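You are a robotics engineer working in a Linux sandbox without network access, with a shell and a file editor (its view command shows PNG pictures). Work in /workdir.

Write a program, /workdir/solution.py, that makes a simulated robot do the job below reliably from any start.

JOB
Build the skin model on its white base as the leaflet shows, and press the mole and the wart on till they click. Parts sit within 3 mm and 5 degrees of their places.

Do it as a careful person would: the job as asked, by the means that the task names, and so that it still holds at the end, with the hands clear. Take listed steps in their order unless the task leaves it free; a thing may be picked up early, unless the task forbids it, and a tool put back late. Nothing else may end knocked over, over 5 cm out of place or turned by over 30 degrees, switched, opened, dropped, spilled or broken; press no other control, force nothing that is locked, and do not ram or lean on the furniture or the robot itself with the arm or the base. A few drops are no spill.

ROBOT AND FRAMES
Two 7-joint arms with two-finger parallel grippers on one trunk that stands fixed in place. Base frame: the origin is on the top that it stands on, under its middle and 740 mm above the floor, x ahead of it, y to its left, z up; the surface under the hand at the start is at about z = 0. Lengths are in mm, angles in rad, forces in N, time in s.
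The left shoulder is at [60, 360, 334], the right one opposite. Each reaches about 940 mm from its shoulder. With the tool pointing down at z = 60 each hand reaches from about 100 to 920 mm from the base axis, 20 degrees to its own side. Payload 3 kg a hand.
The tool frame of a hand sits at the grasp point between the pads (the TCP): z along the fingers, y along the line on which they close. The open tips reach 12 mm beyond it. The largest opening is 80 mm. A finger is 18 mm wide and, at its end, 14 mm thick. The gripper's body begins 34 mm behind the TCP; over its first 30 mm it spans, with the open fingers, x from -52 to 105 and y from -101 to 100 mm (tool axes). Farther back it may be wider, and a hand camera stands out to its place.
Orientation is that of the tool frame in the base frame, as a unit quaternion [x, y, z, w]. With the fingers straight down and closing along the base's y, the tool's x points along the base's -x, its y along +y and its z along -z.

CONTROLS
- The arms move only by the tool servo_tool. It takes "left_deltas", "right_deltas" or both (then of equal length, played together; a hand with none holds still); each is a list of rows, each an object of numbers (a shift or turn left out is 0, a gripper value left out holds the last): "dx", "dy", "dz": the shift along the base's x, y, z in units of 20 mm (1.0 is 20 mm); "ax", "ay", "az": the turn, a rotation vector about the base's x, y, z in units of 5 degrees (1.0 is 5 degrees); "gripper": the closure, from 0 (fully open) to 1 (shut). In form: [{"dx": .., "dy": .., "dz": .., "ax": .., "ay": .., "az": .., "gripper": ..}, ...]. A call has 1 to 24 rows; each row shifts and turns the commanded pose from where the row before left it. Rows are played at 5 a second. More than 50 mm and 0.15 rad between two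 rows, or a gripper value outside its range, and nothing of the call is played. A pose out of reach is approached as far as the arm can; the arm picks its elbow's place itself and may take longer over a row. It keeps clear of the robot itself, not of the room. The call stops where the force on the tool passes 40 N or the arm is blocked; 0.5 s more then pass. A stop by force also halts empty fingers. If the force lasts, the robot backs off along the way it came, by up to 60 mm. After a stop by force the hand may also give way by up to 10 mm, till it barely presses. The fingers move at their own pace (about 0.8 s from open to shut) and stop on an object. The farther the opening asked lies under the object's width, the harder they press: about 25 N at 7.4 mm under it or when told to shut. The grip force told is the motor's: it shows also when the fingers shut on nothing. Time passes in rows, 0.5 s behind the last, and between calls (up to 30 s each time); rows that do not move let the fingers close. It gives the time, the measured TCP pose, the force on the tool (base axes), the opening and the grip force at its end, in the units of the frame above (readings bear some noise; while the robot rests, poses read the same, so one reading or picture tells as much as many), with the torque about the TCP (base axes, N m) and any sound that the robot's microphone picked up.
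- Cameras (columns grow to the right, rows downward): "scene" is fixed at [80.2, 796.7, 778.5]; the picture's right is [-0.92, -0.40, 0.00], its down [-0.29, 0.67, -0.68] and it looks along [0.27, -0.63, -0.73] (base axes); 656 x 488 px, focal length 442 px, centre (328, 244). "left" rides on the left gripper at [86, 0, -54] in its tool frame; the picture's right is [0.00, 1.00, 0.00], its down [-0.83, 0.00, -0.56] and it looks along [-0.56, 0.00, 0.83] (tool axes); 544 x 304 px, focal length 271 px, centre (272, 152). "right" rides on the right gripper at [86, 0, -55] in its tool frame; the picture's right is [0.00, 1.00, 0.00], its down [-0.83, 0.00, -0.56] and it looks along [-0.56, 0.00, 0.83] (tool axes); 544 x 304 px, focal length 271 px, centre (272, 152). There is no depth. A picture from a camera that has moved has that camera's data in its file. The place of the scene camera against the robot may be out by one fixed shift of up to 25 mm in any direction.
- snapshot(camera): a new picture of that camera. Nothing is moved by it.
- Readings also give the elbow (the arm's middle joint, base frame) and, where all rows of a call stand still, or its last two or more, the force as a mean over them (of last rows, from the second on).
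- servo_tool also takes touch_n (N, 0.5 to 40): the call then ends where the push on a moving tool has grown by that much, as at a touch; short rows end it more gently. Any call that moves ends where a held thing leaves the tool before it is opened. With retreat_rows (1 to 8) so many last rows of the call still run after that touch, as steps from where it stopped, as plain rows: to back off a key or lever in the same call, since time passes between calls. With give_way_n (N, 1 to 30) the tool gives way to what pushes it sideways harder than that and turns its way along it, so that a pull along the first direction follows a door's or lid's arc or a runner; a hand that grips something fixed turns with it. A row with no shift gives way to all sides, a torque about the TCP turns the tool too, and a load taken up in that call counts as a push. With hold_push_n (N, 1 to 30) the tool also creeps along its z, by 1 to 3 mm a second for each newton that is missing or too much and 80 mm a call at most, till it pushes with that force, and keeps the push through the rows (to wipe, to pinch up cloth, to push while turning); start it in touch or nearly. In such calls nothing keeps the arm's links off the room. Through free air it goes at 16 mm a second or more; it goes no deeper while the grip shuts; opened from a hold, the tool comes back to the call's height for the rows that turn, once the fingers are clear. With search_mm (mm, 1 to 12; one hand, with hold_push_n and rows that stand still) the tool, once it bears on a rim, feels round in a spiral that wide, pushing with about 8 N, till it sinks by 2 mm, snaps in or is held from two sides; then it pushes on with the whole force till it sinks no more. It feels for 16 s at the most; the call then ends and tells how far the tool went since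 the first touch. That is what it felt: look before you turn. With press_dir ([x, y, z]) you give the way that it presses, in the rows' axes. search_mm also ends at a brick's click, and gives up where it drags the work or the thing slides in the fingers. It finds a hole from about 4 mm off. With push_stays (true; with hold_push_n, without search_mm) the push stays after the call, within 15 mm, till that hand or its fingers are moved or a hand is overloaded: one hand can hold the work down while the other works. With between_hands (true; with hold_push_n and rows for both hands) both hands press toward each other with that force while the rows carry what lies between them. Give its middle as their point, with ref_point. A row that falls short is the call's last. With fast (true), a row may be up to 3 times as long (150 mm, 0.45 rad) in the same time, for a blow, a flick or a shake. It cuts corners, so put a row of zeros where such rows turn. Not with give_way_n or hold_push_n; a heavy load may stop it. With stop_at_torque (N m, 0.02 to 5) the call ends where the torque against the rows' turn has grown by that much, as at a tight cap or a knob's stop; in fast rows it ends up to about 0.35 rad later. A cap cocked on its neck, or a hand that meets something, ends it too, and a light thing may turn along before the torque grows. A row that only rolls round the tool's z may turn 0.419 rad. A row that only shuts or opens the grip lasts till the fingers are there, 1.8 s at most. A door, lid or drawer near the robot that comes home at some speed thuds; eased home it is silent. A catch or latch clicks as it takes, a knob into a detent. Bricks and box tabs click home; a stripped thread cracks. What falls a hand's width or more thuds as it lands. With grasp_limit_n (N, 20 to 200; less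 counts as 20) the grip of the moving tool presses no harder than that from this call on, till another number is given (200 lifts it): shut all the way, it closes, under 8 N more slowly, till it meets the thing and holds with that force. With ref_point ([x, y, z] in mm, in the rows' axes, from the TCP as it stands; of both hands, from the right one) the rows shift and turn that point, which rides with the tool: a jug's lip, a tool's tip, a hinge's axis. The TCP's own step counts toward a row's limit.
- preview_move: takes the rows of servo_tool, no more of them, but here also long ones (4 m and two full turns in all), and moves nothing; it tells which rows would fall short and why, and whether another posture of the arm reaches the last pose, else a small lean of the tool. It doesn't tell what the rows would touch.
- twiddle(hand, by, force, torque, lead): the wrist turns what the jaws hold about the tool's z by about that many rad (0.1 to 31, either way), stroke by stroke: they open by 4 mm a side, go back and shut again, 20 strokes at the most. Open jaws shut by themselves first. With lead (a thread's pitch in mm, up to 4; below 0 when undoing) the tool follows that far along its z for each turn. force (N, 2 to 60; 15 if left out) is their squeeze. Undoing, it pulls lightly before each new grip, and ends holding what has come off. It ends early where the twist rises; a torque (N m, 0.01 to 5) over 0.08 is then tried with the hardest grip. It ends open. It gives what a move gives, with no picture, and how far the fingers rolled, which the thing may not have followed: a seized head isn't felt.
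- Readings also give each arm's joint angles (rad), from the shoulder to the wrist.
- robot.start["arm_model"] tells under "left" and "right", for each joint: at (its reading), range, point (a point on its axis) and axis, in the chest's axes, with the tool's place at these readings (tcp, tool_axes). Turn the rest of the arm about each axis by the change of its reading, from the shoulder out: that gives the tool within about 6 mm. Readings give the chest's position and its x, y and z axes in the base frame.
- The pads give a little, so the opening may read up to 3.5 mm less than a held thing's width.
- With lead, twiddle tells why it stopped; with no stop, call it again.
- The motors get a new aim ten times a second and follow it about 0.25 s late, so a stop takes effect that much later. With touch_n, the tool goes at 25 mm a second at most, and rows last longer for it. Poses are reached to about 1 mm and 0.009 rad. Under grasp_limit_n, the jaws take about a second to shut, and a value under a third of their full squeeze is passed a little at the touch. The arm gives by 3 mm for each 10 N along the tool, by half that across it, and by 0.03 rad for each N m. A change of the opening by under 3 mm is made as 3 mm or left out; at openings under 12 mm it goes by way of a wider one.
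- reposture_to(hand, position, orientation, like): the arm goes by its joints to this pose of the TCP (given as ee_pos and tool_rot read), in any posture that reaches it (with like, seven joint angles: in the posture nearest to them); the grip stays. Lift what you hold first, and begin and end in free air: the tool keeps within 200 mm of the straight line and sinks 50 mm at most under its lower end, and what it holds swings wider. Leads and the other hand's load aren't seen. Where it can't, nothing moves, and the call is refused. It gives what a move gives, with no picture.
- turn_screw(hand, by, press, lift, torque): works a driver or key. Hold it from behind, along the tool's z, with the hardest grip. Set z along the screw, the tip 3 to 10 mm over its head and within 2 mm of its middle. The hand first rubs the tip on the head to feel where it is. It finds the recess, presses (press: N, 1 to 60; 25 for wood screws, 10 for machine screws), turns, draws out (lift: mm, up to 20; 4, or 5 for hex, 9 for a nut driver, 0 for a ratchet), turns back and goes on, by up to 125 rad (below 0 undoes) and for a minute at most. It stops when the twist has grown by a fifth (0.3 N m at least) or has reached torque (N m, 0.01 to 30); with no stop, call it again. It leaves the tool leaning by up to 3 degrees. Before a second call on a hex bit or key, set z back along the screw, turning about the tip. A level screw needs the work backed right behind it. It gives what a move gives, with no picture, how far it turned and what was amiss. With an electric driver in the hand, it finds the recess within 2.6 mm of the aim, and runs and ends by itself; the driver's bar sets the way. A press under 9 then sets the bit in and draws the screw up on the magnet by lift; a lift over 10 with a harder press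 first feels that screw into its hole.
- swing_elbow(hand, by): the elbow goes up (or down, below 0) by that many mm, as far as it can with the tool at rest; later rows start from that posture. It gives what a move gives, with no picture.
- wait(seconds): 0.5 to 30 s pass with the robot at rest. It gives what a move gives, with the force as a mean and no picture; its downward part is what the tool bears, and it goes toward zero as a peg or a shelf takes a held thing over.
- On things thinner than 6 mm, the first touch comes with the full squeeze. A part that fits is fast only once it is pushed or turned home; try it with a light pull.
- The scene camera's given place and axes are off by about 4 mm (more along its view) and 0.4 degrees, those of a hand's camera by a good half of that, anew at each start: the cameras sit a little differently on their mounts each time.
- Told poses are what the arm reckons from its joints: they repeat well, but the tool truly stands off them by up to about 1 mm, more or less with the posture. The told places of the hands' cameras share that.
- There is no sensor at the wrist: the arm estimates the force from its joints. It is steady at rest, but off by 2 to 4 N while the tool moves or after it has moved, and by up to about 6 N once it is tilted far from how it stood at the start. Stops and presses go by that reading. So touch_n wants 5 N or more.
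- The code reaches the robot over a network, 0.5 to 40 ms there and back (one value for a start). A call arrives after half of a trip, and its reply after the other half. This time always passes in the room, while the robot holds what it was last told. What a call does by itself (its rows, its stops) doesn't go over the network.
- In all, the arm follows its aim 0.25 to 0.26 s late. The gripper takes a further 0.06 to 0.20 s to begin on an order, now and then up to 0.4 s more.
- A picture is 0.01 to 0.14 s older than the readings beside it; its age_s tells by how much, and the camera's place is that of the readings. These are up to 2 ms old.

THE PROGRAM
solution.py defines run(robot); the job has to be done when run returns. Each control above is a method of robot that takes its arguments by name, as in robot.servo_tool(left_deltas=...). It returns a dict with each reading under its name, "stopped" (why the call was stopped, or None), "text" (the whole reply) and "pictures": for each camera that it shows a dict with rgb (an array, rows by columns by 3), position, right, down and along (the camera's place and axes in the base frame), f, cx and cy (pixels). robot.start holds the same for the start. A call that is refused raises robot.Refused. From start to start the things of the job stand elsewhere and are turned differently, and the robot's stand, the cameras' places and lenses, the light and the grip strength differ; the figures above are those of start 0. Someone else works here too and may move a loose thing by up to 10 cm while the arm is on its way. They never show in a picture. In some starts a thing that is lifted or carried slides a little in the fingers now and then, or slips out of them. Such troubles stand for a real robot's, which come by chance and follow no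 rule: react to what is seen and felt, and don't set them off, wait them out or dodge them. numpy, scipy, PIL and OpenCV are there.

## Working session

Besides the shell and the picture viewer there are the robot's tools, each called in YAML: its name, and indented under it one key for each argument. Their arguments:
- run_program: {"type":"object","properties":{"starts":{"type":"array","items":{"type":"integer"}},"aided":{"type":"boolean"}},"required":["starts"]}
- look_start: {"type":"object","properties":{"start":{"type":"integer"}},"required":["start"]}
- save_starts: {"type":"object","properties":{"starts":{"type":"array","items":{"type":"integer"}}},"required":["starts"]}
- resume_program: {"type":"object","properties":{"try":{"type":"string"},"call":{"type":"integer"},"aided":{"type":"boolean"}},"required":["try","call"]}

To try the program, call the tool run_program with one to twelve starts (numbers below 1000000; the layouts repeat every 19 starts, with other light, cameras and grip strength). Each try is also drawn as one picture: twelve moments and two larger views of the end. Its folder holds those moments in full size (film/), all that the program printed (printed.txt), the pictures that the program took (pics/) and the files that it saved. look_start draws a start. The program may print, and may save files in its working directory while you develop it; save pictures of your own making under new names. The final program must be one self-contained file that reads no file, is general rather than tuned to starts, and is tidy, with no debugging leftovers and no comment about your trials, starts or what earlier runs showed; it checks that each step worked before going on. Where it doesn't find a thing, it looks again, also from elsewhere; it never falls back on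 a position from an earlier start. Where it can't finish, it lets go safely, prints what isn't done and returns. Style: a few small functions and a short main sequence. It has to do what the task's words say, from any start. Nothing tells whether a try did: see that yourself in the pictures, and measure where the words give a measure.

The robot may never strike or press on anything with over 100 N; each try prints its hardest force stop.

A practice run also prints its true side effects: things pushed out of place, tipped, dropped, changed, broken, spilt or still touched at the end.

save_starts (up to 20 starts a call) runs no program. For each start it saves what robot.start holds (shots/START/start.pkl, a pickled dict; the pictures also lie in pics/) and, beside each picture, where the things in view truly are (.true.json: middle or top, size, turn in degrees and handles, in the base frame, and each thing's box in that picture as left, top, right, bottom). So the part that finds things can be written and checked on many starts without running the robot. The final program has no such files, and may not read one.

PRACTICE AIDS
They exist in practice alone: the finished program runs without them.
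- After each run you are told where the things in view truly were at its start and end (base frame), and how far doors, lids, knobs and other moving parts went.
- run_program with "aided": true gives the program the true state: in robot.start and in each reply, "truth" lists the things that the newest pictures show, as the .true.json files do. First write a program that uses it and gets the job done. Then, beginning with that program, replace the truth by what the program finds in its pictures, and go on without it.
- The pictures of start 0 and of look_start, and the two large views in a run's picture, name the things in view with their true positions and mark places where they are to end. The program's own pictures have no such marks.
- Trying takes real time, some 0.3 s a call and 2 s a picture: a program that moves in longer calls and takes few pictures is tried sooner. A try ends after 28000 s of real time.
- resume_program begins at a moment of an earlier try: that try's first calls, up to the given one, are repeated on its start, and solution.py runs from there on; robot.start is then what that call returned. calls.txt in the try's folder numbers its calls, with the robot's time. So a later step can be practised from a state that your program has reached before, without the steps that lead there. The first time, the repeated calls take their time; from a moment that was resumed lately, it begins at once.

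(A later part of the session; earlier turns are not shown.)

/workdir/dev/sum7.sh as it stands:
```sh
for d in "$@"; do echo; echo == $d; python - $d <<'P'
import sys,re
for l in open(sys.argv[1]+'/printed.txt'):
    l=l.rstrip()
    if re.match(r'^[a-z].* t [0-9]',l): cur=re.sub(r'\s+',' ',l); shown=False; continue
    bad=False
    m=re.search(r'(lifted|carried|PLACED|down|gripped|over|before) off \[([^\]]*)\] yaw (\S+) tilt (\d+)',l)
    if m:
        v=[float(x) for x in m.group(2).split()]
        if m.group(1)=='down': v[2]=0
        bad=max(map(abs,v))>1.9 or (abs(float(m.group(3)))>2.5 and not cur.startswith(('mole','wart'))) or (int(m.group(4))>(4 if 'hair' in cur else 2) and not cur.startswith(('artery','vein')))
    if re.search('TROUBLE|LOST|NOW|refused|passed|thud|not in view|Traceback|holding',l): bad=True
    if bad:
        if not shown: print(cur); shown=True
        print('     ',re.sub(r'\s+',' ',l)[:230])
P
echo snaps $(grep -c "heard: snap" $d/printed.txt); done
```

```bash
cd /workdir; bash dev/sum7.sh runs/014*
```

```text
== runs/014_start0
left follicle right [ 0. 0. 38.] [ 0. 0. -1.] True t 182.4
       over off [-33. 78. 0.] yaw 0.0 tilt 0 z [0.0, 34.0]
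left follicle right [ 0. 0. 38.] [ 0. 0. -1.] True t 192.3
       (refused)
skin left [ 0. 0. 20.] [-0.6 0. -0.8] True t 345.5
      TROUBLE hair relay
snaps 3

== runs/014_start1
fat right [-8. 0. 26.] [ 0.2 0. -1. ] True t 31.9
       (refused)
left follicle right [ 0. 0. 38.] [ 0. 0. -1.] True t 214.1
       gripped off [-85. -17.9 0. ] yaw -3.0 tilt 0 z [0.0, 34.0]
       lifted off [-84.9 -18. -79.1] yaw -2.6 tilt 0 z [0.0, 34.0]
       carried off [ -75. -223. -153.] yaw 143.5 tilt 0 z [0.0, 34.0]
       down off [ -75.3 -223.1 -58. ] yaw 143.0 tilt 0 z [0.0, 34.0]
       PLACED off [ -75.3 -223.1 -58. ] yaw 143.0 tilt 0 z [0.0, 34.0]
left hair left [ 1. 0. 71.] [ 0. 0. -1.] True t 395.5
       PLACED off [-0. -0.5 -8. ] yaw -1.0 tilt 5 z [57.0, 154.0]
snaps 0

== runs/014_start2
fat right [ 8. 0. 26.] [ 0. 0. -1.] True t 31.7
       (refused)
mole left [ 0. 0. 20.] [ 0.1 0.6 -0.8] True t 462.6
       over off [-22. -50. 0.] yaw 18.0 tilt 0 z [0.0, 16.0]
snaps 2

== runs/014_start3
fat right [ 8. 0. 26.] [ 0. 0. -1.] True t 33.5
       (refused)
right hair left [ 1. 0. 71.] [ 0.2 0. -1. ] True t 423.1
       gripped off [0.2 1.3 0. ] yaw -3.0 tilt 2 z [8.0, 105.0]
       lifted off [-0.5 0.4 0.1] yaw -3.0 tilt 2 z [101.0, 198.0]
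snaps 2

== runs/014_start4
artery left [0. 0. 7.] [ 0. 0. -1.] True t 85.0
      TROUBLE the left arm stopped: stopped in row 6 (left hand): the held thing left the tool; the commanded pose is now the measured one | [] [ 468.4 -308.8 48.5] 10.6
       still holding
       NOW {'centre': [468.0, -309.0, 20.0], 'size': [14.0, 50.0, 14.0], 'yaw': -97.0, 'tilt': 9, 'foot_top_z': [12.0, 28.0]}
       NOW {'centre': [468.0, -309.0, 20.0], 'size': [14.0, 50.0, 14.0], 'yaw': -97.0, 'tilt': 9, 'foot_top_z': [12.0, 28.0]}
       NOW {'centre': [468.0, -309.0, 20.0], 'size': [14.0, 50.0, 14.0], 'yaw': -97.0, 'tilt': 9, 'foot_top_z': [12.0, 28.0]}
skin right [ 0. 0. 20.] [ 0. 0. -1.] True t 369.4
      TROUBLE the right arm stopped: stopped (right hand): the held thing left the tool; the commanded pose is now the measured one | [] [436.1 93.2 124.3] 0.0
       NOW {'centre': [440.0, 100.0, 7.0], 'size': [160.0, 50.0, 14.0], 'yaw': -3.0, 'tilt': 0, 'foot_top_z': [0.0, 14.0]}
       NOW {'centre': [440.0, 100.0, 7.0], 'size': [160.0, 50.0, 14.0], 'yaw': -3.0, 'tilt': 0, 'foot_top_z': [0.0, 14.0]}
       NOW {'centre': [440.0, 100.0, 7.0], 'size': [160.0, 50.0, 14.0], 'yaw': -3.0, 'tilt': 0, 'foot_top_z': [0.0, 14.0]}
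snaps 2

== runs/014_start6
left hair left [ 1. 0. 71.] [ 0. 0. -1.] True t 425.6
       gripped off [-0.2 -0.4 0. ] yaw 4.0 tilt 2 z [7.0, 105.0]
       lifted off [ 0. 0.8 -0.4] yaw 4.8 tilt 2 z [103.0, 200.0]
       carried off [0.2 0.6 0.8] yaw 3.9 tilt 2 z [167.0, 264.0]
       down off [-0.6 -0.5 1. ] yaw 4.0 tilt 2 z [65.0, 162.0]
       PLACED off [-0.7 -0.5 1. ] yaw 5.0 tilt 3 z [65.0, 162.0]
snaps 2

== runs/014_start7
artery left [-1.5 0. 6.8] [ 0.2 0. -1. ] True t 80.8
      TROUBLE no clear way for the left arm | ['taken'] [ 329.1 -363.3 105.1] 49.3
       still holding
       NOW {'centre': [273.0, -270.0, 7.0], 'size': [14.0, 50.0, 14.0], 'yaw': -92.0, 'tilt': 61, 'foot_top_z': [-2.0, 17.0]}
       NOW {'centre': [273.0, -270.0, 7.0], 'size': [14.0, 50.0, 14.0], 'yaw': -92.0, 'tilt': 61, 'foot_top_z': [-2.0, 17.0]}
       NOW {'centre': [273.0, -270.0, 7.0], 'size': [14.0, 50.0, 14.0], 'yaw': -92.0, 'tilt': 61, 'foot_top_z': [-2.0, 17.0]}
vein left [-2.7 0. 6.4] [ 0.4 0. -0.9] True t 144.9
       PLACED off [3. 0. 0.] yaw 0.0 tilt 9 z [40.0, 56.0]
skin left [ 0. 0. 20.] [ 0. 0. -1.] True t 414.3
      TROUBLE hair relay
      TROUBLE hair relay
mole left [ 0. 0. 20.] [ 0. 0. -1.] True t 454.4
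       carried off [ 0.3 0.2 -0. ] yaw 3.9 tilt 3 z [178.0, 195.0]
snaps 2

== runs/014_start9
fat left [ 8. 0. 26.] [ 0. 0. -1.] True t 32.6
      TROUBLE the left arm stopped: stopped in row 5 (left hand): the held thing left the tool; the commanded pose is now the measured one | [] [466.5 128.1 105.8] 21.5
       still holding
       NOW {'centre': [481.0, 122.0, 15.0], 'size': [160.0, 50.0, 30.0], 'yaw': 94.0, 'tilt': 0, 'foot_top_z': [0.0, 30.0]}
       NOW {'centre': [481.0, 122.0, 15.0], 'size': [160.0, 50.0, 30.0], 'yaw': 94.0, 'tilt': 0, 'foot_top_z': [0.0, 30.0]}
       NOW {'centre': [481.0, 122.0, 15.0], 'size': [160.0, 50.0, 30.0], 'yaw': 94.0, 'tilt': 0, 'foot_top_z': [0.0, 30.0]}
fat left [ 8. 0. 26.] [ 0. 0. -1.] True t 62.8
       carried off [-0.3 -1.1 -2.5] yaw -0.4 tilt 1 z [174.0, 206.0]
artery right [ 0. 10. 8.] [-0. -0.7 -0.7] False t 116.7
      TROUBLE the right arm stopped: stopped (right hand): the held thing left the tool; the commanded pose is now the measured one | [] [ 366.6 -177.3 104. ] 0.0
       NOW {'centre': [337.0, -188.0, 7.0], 'size': [14.0, 50.0, 14.0], 'yaw': -5.0, 'tilt': 84, 'foot_top_z': [-1.0, 15.0]}
       NOW {'centre': [337.0, -188.0, 7.0], 'size': [14.0, 50.0, 14.0], 'yaw': -5.0, 'tilt': 84, 'foot_top_z': [-1.0, 15.0]}
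       NOW {'centre': [337.0, -188.0, 7.0], 'size': [14.0, 50.0, 14.0], 'yaw': -5.0, 'tilt': 84, 'foot_top_z': [-1.0, 15.0]}
      TROUBLE no way to bring the artery to its place
vein right [-4.1 0. 9.1] [ 0.4 -0. -0.9] True t 158.2
       (refused)
       (refused)
gland right [ 0. 0. 38.] [ 0. -0.4 -0.9] True t 305.9
       (refused)
skin left [-40. 0. 20.] [-0.2 0. -1. ] False t 378.8
       over off [60. 26. 0.] yaw -1.0 tilt 0 z [0.0, 14.0]
skin left [ 0. 0. 20.] [ 0. 0. -1.] True t 400.6
      TROUBLE the left arm stopped: stopped (left hand): the held thing left the tool; the commanded pose is now the measured one | [] [368.3 -87.3 161.3] 0.7
       NOW {'centre': [371.0, -101.0, 7.0], 'size': [160.0, 50.0, 14.0], 'yaw': -17.0, 'tilt': 0, 'foot_top_z': [0.0, 14.0]}
       NOW {'centre': [371.0, -101.0, 7.0], 'size': [160.0, 50.0, 14.0], 'yaw': -17.0, 'tilt': 0, 'foot_top_z': [0.0, 14.0]}
       NOW {'centre': [371.0, -101.0, 7.0], 'size': [160.0, 50.0, 14.0], 'yaw': -17.0, 'tilt': 0, 'foot_top_z': [0.0, 14.0]}
skin left [ 0. 0. 20.] [ 0. 0. -1.] True t 432.5
      TROUBLE hair relay
      TROUBLE hair relay
snaps 2
```

```bash
cd /workdir && ls -la . src dev runs && cat dev/mk.sh && cat src/a_geo.py src/b_parts.py
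```

```text
.:
total 68
drwxr-xr-x  9 agent agent  4096 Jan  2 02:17 .
drwxr-xr-x 22 root  root   4096 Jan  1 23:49 ..
drwxr-xr-x  2 agent agent  4096 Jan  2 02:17 dev
drwxr-xr-x  2 agent agent  4096 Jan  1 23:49 pics
drwxr-xr-x 26 agent agent  4096 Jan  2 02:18 runs
drwxr-xr-x 21 agent agent  4096 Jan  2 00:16 shots
-rw-r--r--  1 agent agent 30676 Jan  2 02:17 solution.py
drwxr-xr-x  2 agent agent  4096 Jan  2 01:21 src
drwxr-xr-x  3 agent agent  4096 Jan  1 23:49 start0
drwxr-xr-x  2 agent agent  4096 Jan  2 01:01 v

dev:
total 136
drwxr-xr-x 2 agent agent 4096 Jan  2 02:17 .
drwxr-xr-x 9 agent agent 4096 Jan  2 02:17 ..
-rw-r--r-- 1 agent agent 4789 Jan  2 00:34 ba.py
-rw-r--r-- 1 agent agent 2382 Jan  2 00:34 ba1.py
-rw-r--r-- 1 agent agent  196 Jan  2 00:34 calL.pkl
-rw-r--r-- 1 agent agent  196 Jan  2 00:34 calR.pkl
-rw-r--r-- 1 agent agent 2830 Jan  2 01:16 diag.py
-rw-r--r-- 1 agent agent  801 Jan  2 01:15 draw.py
-rw-r--r-- 1 agent agent  720 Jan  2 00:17 e1.py
-rw-r--r-- 1 agent agent 1219 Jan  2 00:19 e2.py
-rw-r--r-- 1 agent agent 1788 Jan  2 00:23 e3.py
-rw-r--r-- 1 agent agent 1818 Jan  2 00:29 e4.py
-rw-r--r-- 1 agent agent 2295 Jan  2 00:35 e5.py
-rw-r--r-- 1 agent agent 1834 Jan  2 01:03 e6.py
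-rw-r--r-- 1 agent agent 6424 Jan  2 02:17 e7.py
-rw-r--r-- 1 agent agent  599 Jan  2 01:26 e8.py
-rw-r--r-- 1 agent agent  913 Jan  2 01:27 e9.py
-rw-r--r-- 1 agent agent 1385 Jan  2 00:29 kin0.py
-rw-r--r-- 1 agent agent  711 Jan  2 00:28 lay.py
-rw-r--r-- 1 agent agent 2062 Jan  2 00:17 lib0.py
-rw-r--r-- 1 agent agent  299 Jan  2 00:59 load.py
-rwxr-xr-x 1 agent agent  149 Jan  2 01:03 mk.sh
-rw-r--r-- 1 agent agent  419 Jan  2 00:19 mont.py
-rw-r--r-- 1 agent agent 1420 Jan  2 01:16 plan1.py
-rw-r--r-- 1 agent agent  764 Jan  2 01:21 plan2.py
-rw-r--r-- 1 agent agent  923 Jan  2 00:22 rect.py
-rw-r--r-- 1 agent agent 1381 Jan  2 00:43 sc.py
-rw-r--r-- 1 agent agent  696 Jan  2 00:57 sc2.py
-rw-r--r-- 1 agent agent 1330 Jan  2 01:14 sc3.py
-rwxr-xr-x 1 agent agent  896 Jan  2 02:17 sum7.sh
-rw-r--r-- 1 agent agent 1427 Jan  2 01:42 tri.py
-rw-r--r-- 1 agent agent  931 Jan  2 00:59 truth.py

runs:
total 104
drwxr-xr-x 26 agent agent 4096 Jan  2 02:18 .
drwxr-xr-x  9 agent agent 4096 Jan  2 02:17 ..
drwxr-xr-x  3 agent agent 4096 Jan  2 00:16 002_start5
drwxr-xr-x  4 agent agent 4096 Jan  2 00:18 003_start5
drwxr-xr-x  4 agent agent 4096 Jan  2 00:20 004_start5
drwxr-xr-x  4 agent agent 4096 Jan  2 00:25 005_start5
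drwxr-xr-x  4 agent agent 4096 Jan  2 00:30 006_start0
drwxr-xr-x  4 agent agent 4096 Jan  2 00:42 007_start9
drwxr-xr-x  4 agent agent 4096 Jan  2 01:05 008_start16
drwxr-xr-x  4 agent agent 4096 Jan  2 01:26 009_start5
drwxr-xr-x  4 agent agent 4096 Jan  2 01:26 010_start5
drwxr-xr-x  4 agent agent 4096 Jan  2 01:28 011_start16
drwxr-xr-x  4 agent agent 4096 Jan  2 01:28 011_start5
drwxr-xr-x  4 agent agent 4096 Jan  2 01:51 012_start5
drwxr-xr-x  4 agent agent 4096 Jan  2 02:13 013_start12
drwxr-xr-x  4 agent agent 4096 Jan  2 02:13 013_start24
drwxr-xr-x  4 agent agent 4096 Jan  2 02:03 013_start3
drwxr-xr-x  4 agent agent 4096 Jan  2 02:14 013_start8
drwxr-xr-x  4 agent agent 4096 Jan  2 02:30 014_start0
drwxr-xr-x  4 agent agent 4096 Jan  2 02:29 014_start1
drwxr-xr-x  4 agent agent 4096 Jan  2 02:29 014_start2
drwxr-xr-x  4 agent agent 4096 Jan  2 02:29 014_start3
drwxr-xr-x  4 agent agent 4096 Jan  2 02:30 014_start4
drwxr-xr-x  4 agent agent 4096 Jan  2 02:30 014_start6
drwxr-xr-x  4 agent agent 4096 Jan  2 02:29 014_start7
drwxr-xr-x  4 agent agent 4096 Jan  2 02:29 014_start9

src:
total 40
drwxr-xr-x 2 agent agent 4096 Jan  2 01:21 .
drwxr-xr-x 9 agent agent 4096 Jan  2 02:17 ..
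-rw-r--r-- 1 agent agent 1632 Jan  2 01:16 a_geo.py
-rw-r--r-- 1 agent agent 4072 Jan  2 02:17 b_parts.py
-rw-r--r-- 1 agent agent 5380 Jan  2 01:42 c_arm.py
-rw-r--r-- 1 agent agent 8749 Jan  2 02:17 d_move.py
-rw-r--r-- 1 agent agent 3488 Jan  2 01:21 f_plan.py
#!/bin/bash
# usage: mk.sh extra files...
cd /workdir; cat src/[a-x]_*.py "$@" > solution.py; python -m py_compile solution.py && rm -rf __pycache__
"""Builds the skin model on its base: layers, vessels, blocks, hairs, mole and wart.

Lengths are in mm and angles in degrees, joint angles in rad. Poses are 4 x 4 matrices.
A part's frame has x to the right as seen from the label, y to the back and z up.
"""
from collections import namedtuple
from itertools import product

import cv2
import numpy as np
from numpy.linalg import inv, norm
from scipy.sparse.csgraph import dijkstra
from scipy.spatial.transform import Rotation

X, Y, Z = np.eye(3)
DOWN = np.diag([-1.0, 1, -1, 1])


class Trouble(Exception):
    """A step did not go as it should."""


# ---------------------------------------------------------------- poses

def frame(at=(0, 0, 0), turn=(0, 0, 0)):
    pose = np.eye(4)
    pose[:3, :3] = cv2.Rodrigues(np.radians(np.array(turn, float)))[0]
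    pose[:3, 3] = at
    return pose


def aimed(at, heading, tilt=0):
    """A tool pose that points down, leaning by tilt, with its camera on the side opposite the heading."""
    return frame(at, heading * Z) @ frame(turn=tilt * Y) @ DOWN


def raised(pose, by):
    return frame(by * Z) @ pose


def apply(pose, points):
    return points @ pose[..., :3, :3].swapaxes(-1, -2) + pose[..., None, :3, 3]


def change(start, end):
    """The shift and the rotation vector that lead from one pose to another."""
    turn = Rotation.from_matrix(end[:3, :3] @ start[:3, :3].T)
    return end[:3, 3] - start[:3, 3], turn.as_rotvec(degrees=True)


def grid(*axes):
    return np.array(list(product(*axes)), float)


def balls(radius, *axes):
    centres = grid(*axes)
    return np.c_[centres, np.full(len(centres), radius)]


# ---------------------------------------------------------------- the things

class Thing:
    """Something on the table. solids: boxes that bound it; grips: (tool pose, width, cost); place: its pose on the base."""

    def __init__(self, name, solids, grips=(), place=None, travel=20, drop=0, lift=25, pose=None):
        self.name, self.grips, self.place, self.travel, self.drop, self.lift = name, grips, place, travel, drop, lift
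        self.solids = solids
        self.pose = pose
        self.hull = np.vstack([apply(at, grid(*[np.linspace(-h, h, 2 + min(9, int(h // 9))) for h in half])) for at, half in solids])


def solid(low, high, pose=np.eye(4)):
    low, high = np.array(low, float), np.array(high, float)
    return pose @ frame((low + high) / 2), (high - low) / 2


Grip = namedtuple('Grip', 'pose width cost kind')
TILTS = (0, 12, -12, 24, -23, 35, -33, 45)


def grips(points, headings, width, cost=0, tilts=TILTS):
    return [(aimed(at, heading, tilt), width, cost + abs(tilt) / 15 + rank / 4)
            for rank, at in enumerate(points) for heading in headings for tilt in tilts]


def alike(holds, turns=((np.eye(4), 0),)):
    """The grips, repeated by each of the part's symmetries. Grips of one kind hold it alike."""
    return [Grip(turn @ pose, width, cost + extra, kind) for kind, (pose, width, cost) in enumerate(holds) for turn, extra in turns]


def layer(name, height, level, xs, zs):
    holds = [hold for x in xs for hold in grips([(x, 0, z) for z in zs], (0, 180), 50, (x / 20) ** 2)]
    return Thing(name, [solid((-80, -25, 0), (80, 25, height))], alike(holds), frame((0, 8, level)), 123 - level)


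def vessel(name, x):
    holds = grips([(0, 0, 7), (0, 0, 10)], [0], 50, tilts=[0])
    holds += grips([(0, y, 8) for y in (0, 10, -10, 19, -19)], [90], 14, 3)
    turns = [(frame(turn=flip * Z) @ frame(turn=roll * Y), abs(roll) / 15) for flip in (0, 180) for roll in TILTS]
    return Thing(name, [solid((-6, -25, -6), (6, 25, 6))], alike(holds, turns), frame((x, 8, 48)), 12, 7)


def block(name, x):
    holds = grips([(0, 0, 35), (0, 0, 38)], (90, -90), 28.6) + grips([(0, 0, 24)], (90, -90), 28.6, 1)
    holds += grips([(0, -1.5, 22)], (0, 180), 19.5, 2)
    return Thing(name, [solid((-14.3, -11.3, 0), (14.3, 8.3, 34))], alike(holds), frame((x, -3.85, 58)), 28, 13)


def hair(name, x):
    solids = [solid((-3.5, -3.5, 0), (4.5, 3.5, 70)), solid((-2, -3.2, 70), (10, 3.2, 84)), solid((4, -3, 84), (16.5, 3, 96))]
    holds = grips([(0, 0, 66), (1, 0, 71), (3, 0, 77)], (0, 180), 7) + grips([(0, 0, 58)], range(0, 360, 30), 7, 4, (35, 45, -33))
    return Thing(name, solids, alike(holds), frame((x, -3.85, 65)), 48, lift=40)


def cap(name, x):
    holds = grips([(0, 0, 14), (0, 0, 17), (0, 0, 20)], [0], 22)
    turns = [(frame(turn=yaw * Z), 0) for yaw in range(0, 360, 15)]
    return Thing(name, [solid((-9, -9, 0), (9, 9, 16))], alike(holds, turns), frame((x, 18, 107)), 17)


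def the_parts():
    """The parts in the leaflet's order."""
    return [layer('fat', 30, 18, (0, 8, -8, 20, -20, 36, -36, 60, -60), (26, 30)), vessel('artery', -20), vessel('vein', 20),
            layer('dermis', 44, 48, (20, -20, 62, -62), (34, 42)), block('left follicle', -40), block('gland', 0),
            block('right follicle', 40), layer('skin', 14, 92, (0, 20, -20, 40, -40, 60, -60), (14.5, 17.5, 20)),
            hair('left hair', -40), hair('right hair', 40), cap('mole', -68), cap('wart', 68)]


def the_fixtures():
    posts = [solid((x - 3, 15, 18), (x + 3, 21, 115)) for x in (-68, 68)]
    slope = frame((0, -96, 0), 63 * X)
    return [Thing('base', [solid((-105, -50, 0), (105, 50, 18))] + posts),
            Thing('rest', [solid((-85, -30, 0), (85, 30, 4)), solid((15, -12, 0), (85, 12, 32))]),
            Thing('leaflet', [solid((-215, -5, -8), (215, 300, 5), slope), solid((-215, -20, 0), (215, 100, 150))]),
            Thing('tub', [solid((-45, -45, 0), (45, 45, 142))]),
            Thing('wall', [solid((x, -1500, z), (1000, 1500, 1500)) for x, z in ((780, 0), (680, 510), (590, 600))], pose=np.eye(4))]
```

```bash
cd /workdir && cat src/c_arm.py src/d_move.py
```

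```text
# ---------------------------------------------------------------- the arms

PALM = np.vstack([balls(12, (-10, 0, 10), np.linspace(-91, 91, 13), [-46]), balls(25, [0], np.linspace(-80, 80, 7), [-75]),
                  balls(12, (-40, -28), (-8, 8), (-56, -72)), balls(7, [44], [0], [-90]), balls(7, [56], [0], [-86]),
                  balls(7, [68], [0], [-79]), balls(20, [93], [0], [-68]), balls(50, [0], [0], (-135, -170, -205, -245))])
MAST = np.vstack([balls(50, [0], [0], (20, 55)), balls(17, (30, 47, 64), (-10, 10), [88]),
                  [(10 - 0.13 * z, 0, z, 32) for z in range(100, 900, 25)]])
STAND = np.vstack([balls(99, [0], [0], range(20, 150, 25)), balls(90, [0], [0], range(180, 340, 30)), balls(85, [-80], (-45, 45), [10])])


def hand_balls(gap):
    y = gap / 2 + 7
    return np.vstack([PALM, balls(7, (-3, 3), (-y, y), (5, -3, -11)), balls(11, [0], (-y - 5, y + 5), (-20, -30))])


def placed(poses, spheres):
    spheres = np.broadcast_to(spheres, (len(poses), *spheres.shape[-2:]))
    return np.concatenate([apply(poses, spheres[..., :3]), spheres[..., 3:]], 2)


def gaps_between(first, second):
    """The least gap between two sets of balls, for each of a batch of postures."""
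    a, b = first[..., :3], second[..., :3]
    square = (a * a).sum(-1)[..., :, None] + (b * b).sum(-1)[..., None, :] - 2 * a @ b.swapaxes(-1, -2)
    return (np.sqrt(np.maximum(square, 0)) - first[..., :, None, 3] - second[..., None, :, 3]).min((-1, -2))


class Chain:
    """The kinematics of one arm, for batches of postures."""

    def __init__(self, start, side):
        model, chest = start['arm_model'][side], np.array(start['chest position'])
        self.zero, (self.low, self.high) = np.array(model['at']), np.array(model['range']).T + [[0.06], [-0.06]]
        self.high[5] = 2.2  # beyond this the hand folds onto the forearm
        self.points, self.axes = model['point'] + chest, np.array(model['axis'])
        self.tool = frame(model['tcp'] + chest, Rotation.from_matrix(np.array(model['tool_axes']).T).as_rotvec(degrees=True))
        self.skews = np.cross(np.eye(3), self.axes[:, None] / norm(self.axes, axis=1)[:, None, None])
        self.stand = STAND + [*self.points[0, :2], 0, 0]

    def forward(self, q):
        """The tool poses, and a point and the direction of each joint's axis."""
        pose = np.tile(np.eye(4), (len(q), 1, 1))
        points, axes = np.zeros((2, len(q), 7, 3))
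        for i, (skew, angle) in enumerate(zip(self.skews, (q - self.zero).T[..., None, None])):
            turn = pose[:, :3, :3]
            points[:, i], axes[:, i] = turn @ self.points[i] + pose[:, :3, 3], turn @ self.axes[i]
            pose[:, :3, :3] = turn @ (np.eye(3) + np.sin(angle) * skew + (1 - np.cos(angle)) * skew @ skew)
            pose[:, :3, 3] = points[:, i] - pose[:, :3, :3] @ self.points[i]
        return pose @ self.tool, points, axes

    def inverse(self, targets, q, rounds=25):
        """The postures near q that bring the tool to the targets, and whether they do."""
        for _ in range(rounds):
            tool, points, axes = self.forward(q)
            error = np.c_[(targets - tool)[:, :3, 3] / 300, np.cross(tool[:, :3, :3], targets[:, :3, :3], axis=1).sum(2) / 2]
            rates = np.concatenate([np.cross(axes, tool[:, None, :3, 3] - points) / 300, axes], 2)
            for _ in range(2):  # the second time without the joints that push against their ends
                step = (rates @ np.linalg.solve(rates.swapaxes(1, 2) @ rates + 1e-3 * np.eye(6), error[..., None]))[..., 0]
                rates[(q >= self.high) & (step > 0) | (q <= self.low) & (step < 0)] = 0
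            q = np.clip(q + step / np.maximum(1, np.abs(step).max(1, keepdims=True) / 0.4), self.low, self.high)
        return q, (norm(error, axis=1) < 0.003) & (np.einsum('nij,nij->n', tool[:, :3, :3], targets[:, :3, :3]) > 2.9)

    def seeds(self, targets, swings):
        """Rough postures for the targets, with the elbow swung sideways."""
        x, y = (targets[:, :2, 3] - self.points[0, :2]).T
        q = np.tile([0, 0.3, 0, 2.3, 0, 0.6, 0], (len(targets), 1))
        q[:, 0], q[:, 2] = np.arctan2(y, x) * self.axes[0, 2] - swings, swings
        tool, _, axes = self.forward(q)
        roll = np.arctan2((np.cross(tool[:, :3, 1], targets[:, :3, 1]) * axes[:, 6]).sum(1), (tool * targets)[:, :3, 1].sum(1))
        middle = (self.low[6] + self.high[6]) / 2
        q[:, 6] = (roll - middle + np.pi) % (2 * np.pi) - np.pi + middle
        return np.clip(q, self.low, self.high)

    def body(self, q, hand):
        """Balls round the shoulder, the upper arm with the forearm, and the wrist with the hand."""
        tool, points, axes = self.forward(q)

        def along(start, way, steps, radius):
            centres = start[:, None] + way[:, None] * np.array(steps)[:, None]
            return np.concatenate([centres, np.full((*centres.shape[:2], 1), radius)], 2)
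        shoulder, upper, elbow, wrist = points[:, 1:5].swapaxes(0, 1)
        links = [along(shoulder, upper - shoulder, (0.4, 0.7, 1), 70), along(elbow, axes[:, 3], (-45, 0, 45), 68),
                 along(elbow, wrist - elbow, (0.2, 0.4, 0.6, 0.8), 78)]
        return (along(shoulder, axes[:, 1], (-60, 0, 60), 84), np.concatenate(links, 1),
                np.concatenate([along(wrist, axes[:, 5], (-85, -45, 0, 45), 55), placed(tool, hand)], 1))


class Arm(Chain):
    """One arm: plans ways that keep clear of all that is known, and moves along them."""

    SWINGS = (0, 0.7, -0.7, 1.3, -1.3)

    def __init__(self, cell, side):
        super().__init__(cell.robot.start, side)
        self.cell, self.side = cell, side
        self.load = self.hold = None  # the thing in the fingers, and its pose in the tool frame

    def reading(self, name):
        return np.array(self.cell.now[f'{self.side}_{name}'])

    @property
    def joints(self):
        return self.reading('joint angles')

    @property
    def pose(self):
        return frame(self.reading('ee_pos'), Rotation.from_quat(self.reading('tool_rot')).as_rotvec(degrees=True))

    def outline(self):
        hand = hand_balls(self.reading('finger_gap'))
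        if self.load:
            hand = np.vstack([hand, np.pad(apply(self.hold, self.load.hull), ((0, 0), (0, 1)))])
        return hand

    def room(self, q, hand, moved={}):
        """The clearance of each posture."""
        shoulder, links, wrist = self.body(q, hand)
        other = next(arm for arm in self.cell.arms if arm is not self)
        fixed = np.concatenate(other.body(other.joints[None], hand_balls(80)[::6] + [0, 0, 0, 25]), 1)[0]
        moving = np.concatenate([links, wrist], 1)
        return np.min([gaps_between(wrist, self.stand), gaps_between(wrist, shoulder), gaps_between(moving, np.vstack([other.stand, fixed])),
                       self.cell.room(moving, moved),
                       (wrist[..., 2] - wrist[..., 3]).min(1) - self.cell.floor], 0)

    def reach(self, lane, hands, moved={}, need=1.5):
        """For each way through the poses of lane, the best posture at its last pose and its cost; inf where none is clear."""
        count = len(lane[0])
        which, hands = np.arange(count), np.broadcast_to(hands, (count, *hands.shape[-2:]))
        for poses in lane:
            which = which[self.cell.room(placed(poses[which], hands[which]), moved) > need]
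        q, which = np.tile(self.SWINGS, len(which)), np.repeat(which, len(self.SWINGS))
        q, cost = self.seeds(lane[0][which], q), np.zeros(len(which))
        for poses in lane:
            q, good = self.inverse(poses[which], q, 20 if poses is lane[0] else 6)
            q, which, cost = q[good], which[good], cost[good]
            room = self.room(q, hands[which], moved)
            strain = np.maximum(0, 0.25 - np.minimum(q - self.low, self.high - q)).sum(1)
            cost = np.maximum(cost, 6 / np.clip(room, 1.5, 30) + 5 * strain + 0.5 * np.abs(q[:, 2]) + 0.3 * np.abs(q[:, 4]))
            q, which, cost = q[room > need], which[room > need], cost[room > need]
        cost = cost + 0.1 * np.abs(q - self.joints).sum(1)
        best, costs, order = np.zeros((count, 7)), np.full(count, np.inf), np.argsort(-cost)
        best[which[order]], costs[which[order]] = q[order], cost[order]
        return best, costs

    def route(self, goal):
        """Postures from here to the goal, with a clear straight line in joint space from each to the next."""
        hand, ends = self.outline(), np.array([self.joints, goal])
        slack = self.room(ends, hand) - 2

        def clear(q):
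            return self.room(q, hand) > np.minimum(20, (slack + 80 * norm(q[:, None] - ends, axis=2)).min(1))
        line = np.linspace(*ends, 5)
        lifted = [self.inverse(raised(self.forward(line)[0], by), line, 8)[0] for by in (50, 120, 220)]
        scatter = np.clip(self.cell.random.normal(np.repeat(lifted[1], 10, 0), 0.45), self.low, self.high)
        nodes = np.vstack([*lifted, scatter])
        nodes = np.vstack([ends, nodes[clear(nodes)]])
        lengths, checked = norm((nodes[:, None] - nodes) * [3, 3, 2, 2, 1, 1, 0.5], axis=2) + 0.3, set()
        for _ in range(300):
            before, path = dijkstra(lengths, indices=1, return_predecessors=True)[1], [0]
            while path[-1] not in (1, -9999):
                path.append(before[path[-1]])
            if path[-1] != 1:
                break
            for a, b in zip(path, path[1:]):
                steps = 2 + int(norm((nodes[a] - nodes[b]) * [3, 3, 2, 2, 1, 1, 0.5]) / 0.07)
                if (a, b) not in checked and not clear(np.linspace(nodes[a], nodes[b], steps)).all():
                    lengths[a, b] = lengths[b, a] = 0
                    break
                checked.add((a, b))
            else:
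                return nodes[path]
        raise Trouble(f'no clear way for the {self.side} arm')

    def travel(self, goal):
        way = self.route(goal)
        for start, end in zip(way, way[1:]):
            stops = np.linspace(start, end, 2 + int(np.abs(end - start)[:6].max() / 0.7))
            for here, there in zip(stops, stops[1:]):
                self.swing(here, there)

    def swing(self, start, end):
        """Goes by the joints, or along the same tool poses where the robot refuses that."""
        poses = self.forward(np.linspace(start, end, 24))[0]
        try:
            self.check(self.cell.call('reposture_to', hand=self.side, position=poses[-1, :3, 3].tolist(), like=end.tolist(),
                                 orientation=Rotation.from_matrix(poses[-1, :3, :3]).as_quat().tolist()))
        except self.cell.robot.Refused:
            print('    (refused)')
            for pose in poses[[5, 11, 17, 23]]:
                self.go(pose, 25)

    def check(self, reply):
        if reply['stopped']:
            raise Trouble(f"the {self.side} arm stopped: {reply['stopped']}")

    def servo(self, rows, **options):
        return self.cell.call('servo_tool', **{f'{self.side}_deltas': rows}, **options)

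    def shift(self, by, turn=(0, 0, 0), pace=12, **options):
        """Moves in a straight line, by pace mm a row. Returns the last reply."""
        count = 1 + int(max(norm(by) / pace, norm(turn) / 4))
        row = dict(zip(('dx', 'dy', 'dz', 'ax', 'ay', 'az'), (np.r_[np.divide(by, 20), np.divide(turn, 5)] / count).tolist()))
        for done in range(0, count, 24):
            reply = self.servo([row] * min(24, count - done), **options)
            if reply['stopped']:
                break
        return reply

    def go(self, target, pace=12):
        self.check(self.shift(*change(self.pose, target), pace))
        if norm(change(self.pose, target)[0]) > 6:
            raise Trouble(f'the {self.side} arm falls short')

    def fingers(self, gap):
        return self.servo([{'gripper': float(np.clip(1 - gap / 80, 0, 1))}])

    def park(self):
        outward = np.sign(self.points[0, 1])
        target = aimed(self.points[0] * [1, 1, 0] + [220, 270 * outward, 400], 50 * outward)[None]
        posture = self.inverse(target, self.seeds(target, 0))[0][0]
        if np.abs(posture - self.joints).max() > 0.05:
            self.travel(posture)


class Cell:
    """The robot, its latest readings and all that is known of the table."""

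    def __init__(self, robot):
        self.robot, self.now = robot, dict(robot.start)
        self.arms = [Arm(self, 'left'), Arm(self, 'right')]
        self.parts = the_parts()
        self.things = {thing.name: thing for thing in self.parts + the_fixtures()}
        self.floor = 0
        self.random = np.random.default_rng(0)

    def room(self, spheres, moved={}):
        """How far each batch of balls is from the table and all on it. moved gives other poses for things, or None."""
        gaps = [(spheres[..., 2] - spheres[..., 3]).min(1), gaps_between(spheres, MAST)]
        for thing in self.things.values():
            pose = moved.get(thing, thing.pose)
            for at, half in thing.solids if pose is not None else ():
                outside = np.maximum(np.abs(apply(inv(pose @ at), spheres[..., :3])) - half, 0)
                gaps.append((np.sqrt(np.einsum('nki,nki->nk', outside, outside)) - spheres[..., 3]).min(1))
        return np.min(gaps, 0)

    def call(self, control, **arguments):
        reply = getattr(self.robot, control)(**arguments)
        self.now.update(reply)
        return reply


def lane(poses, rise, back=55):
    """The tool poses on the way out from a grip: straight up, then back along the fingers."""
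    return [poses, raised(poses, rise / 2), raised(poses, rise), raised(poses, rise) @ frame(-back * Z)]


def opening(width):
    return min(80, width + 18)


def grip_costs(arm, thing, pose, rise, spread):
    """For each grip of a thing that stands at pose: the posture from which the hand goes in, and its cost."""
    tools = np.array([pose @ grip.pose for grip in thing.grips])
    hands = np.array([hand_balls(grip.width + spread) for grip in thing.grips])
    postures, costs = arm.reach(lane(tools, rise), hands, {thing: pose})
    return postures, costs + [grip.cost / 2 for grip in thing.grips]
```

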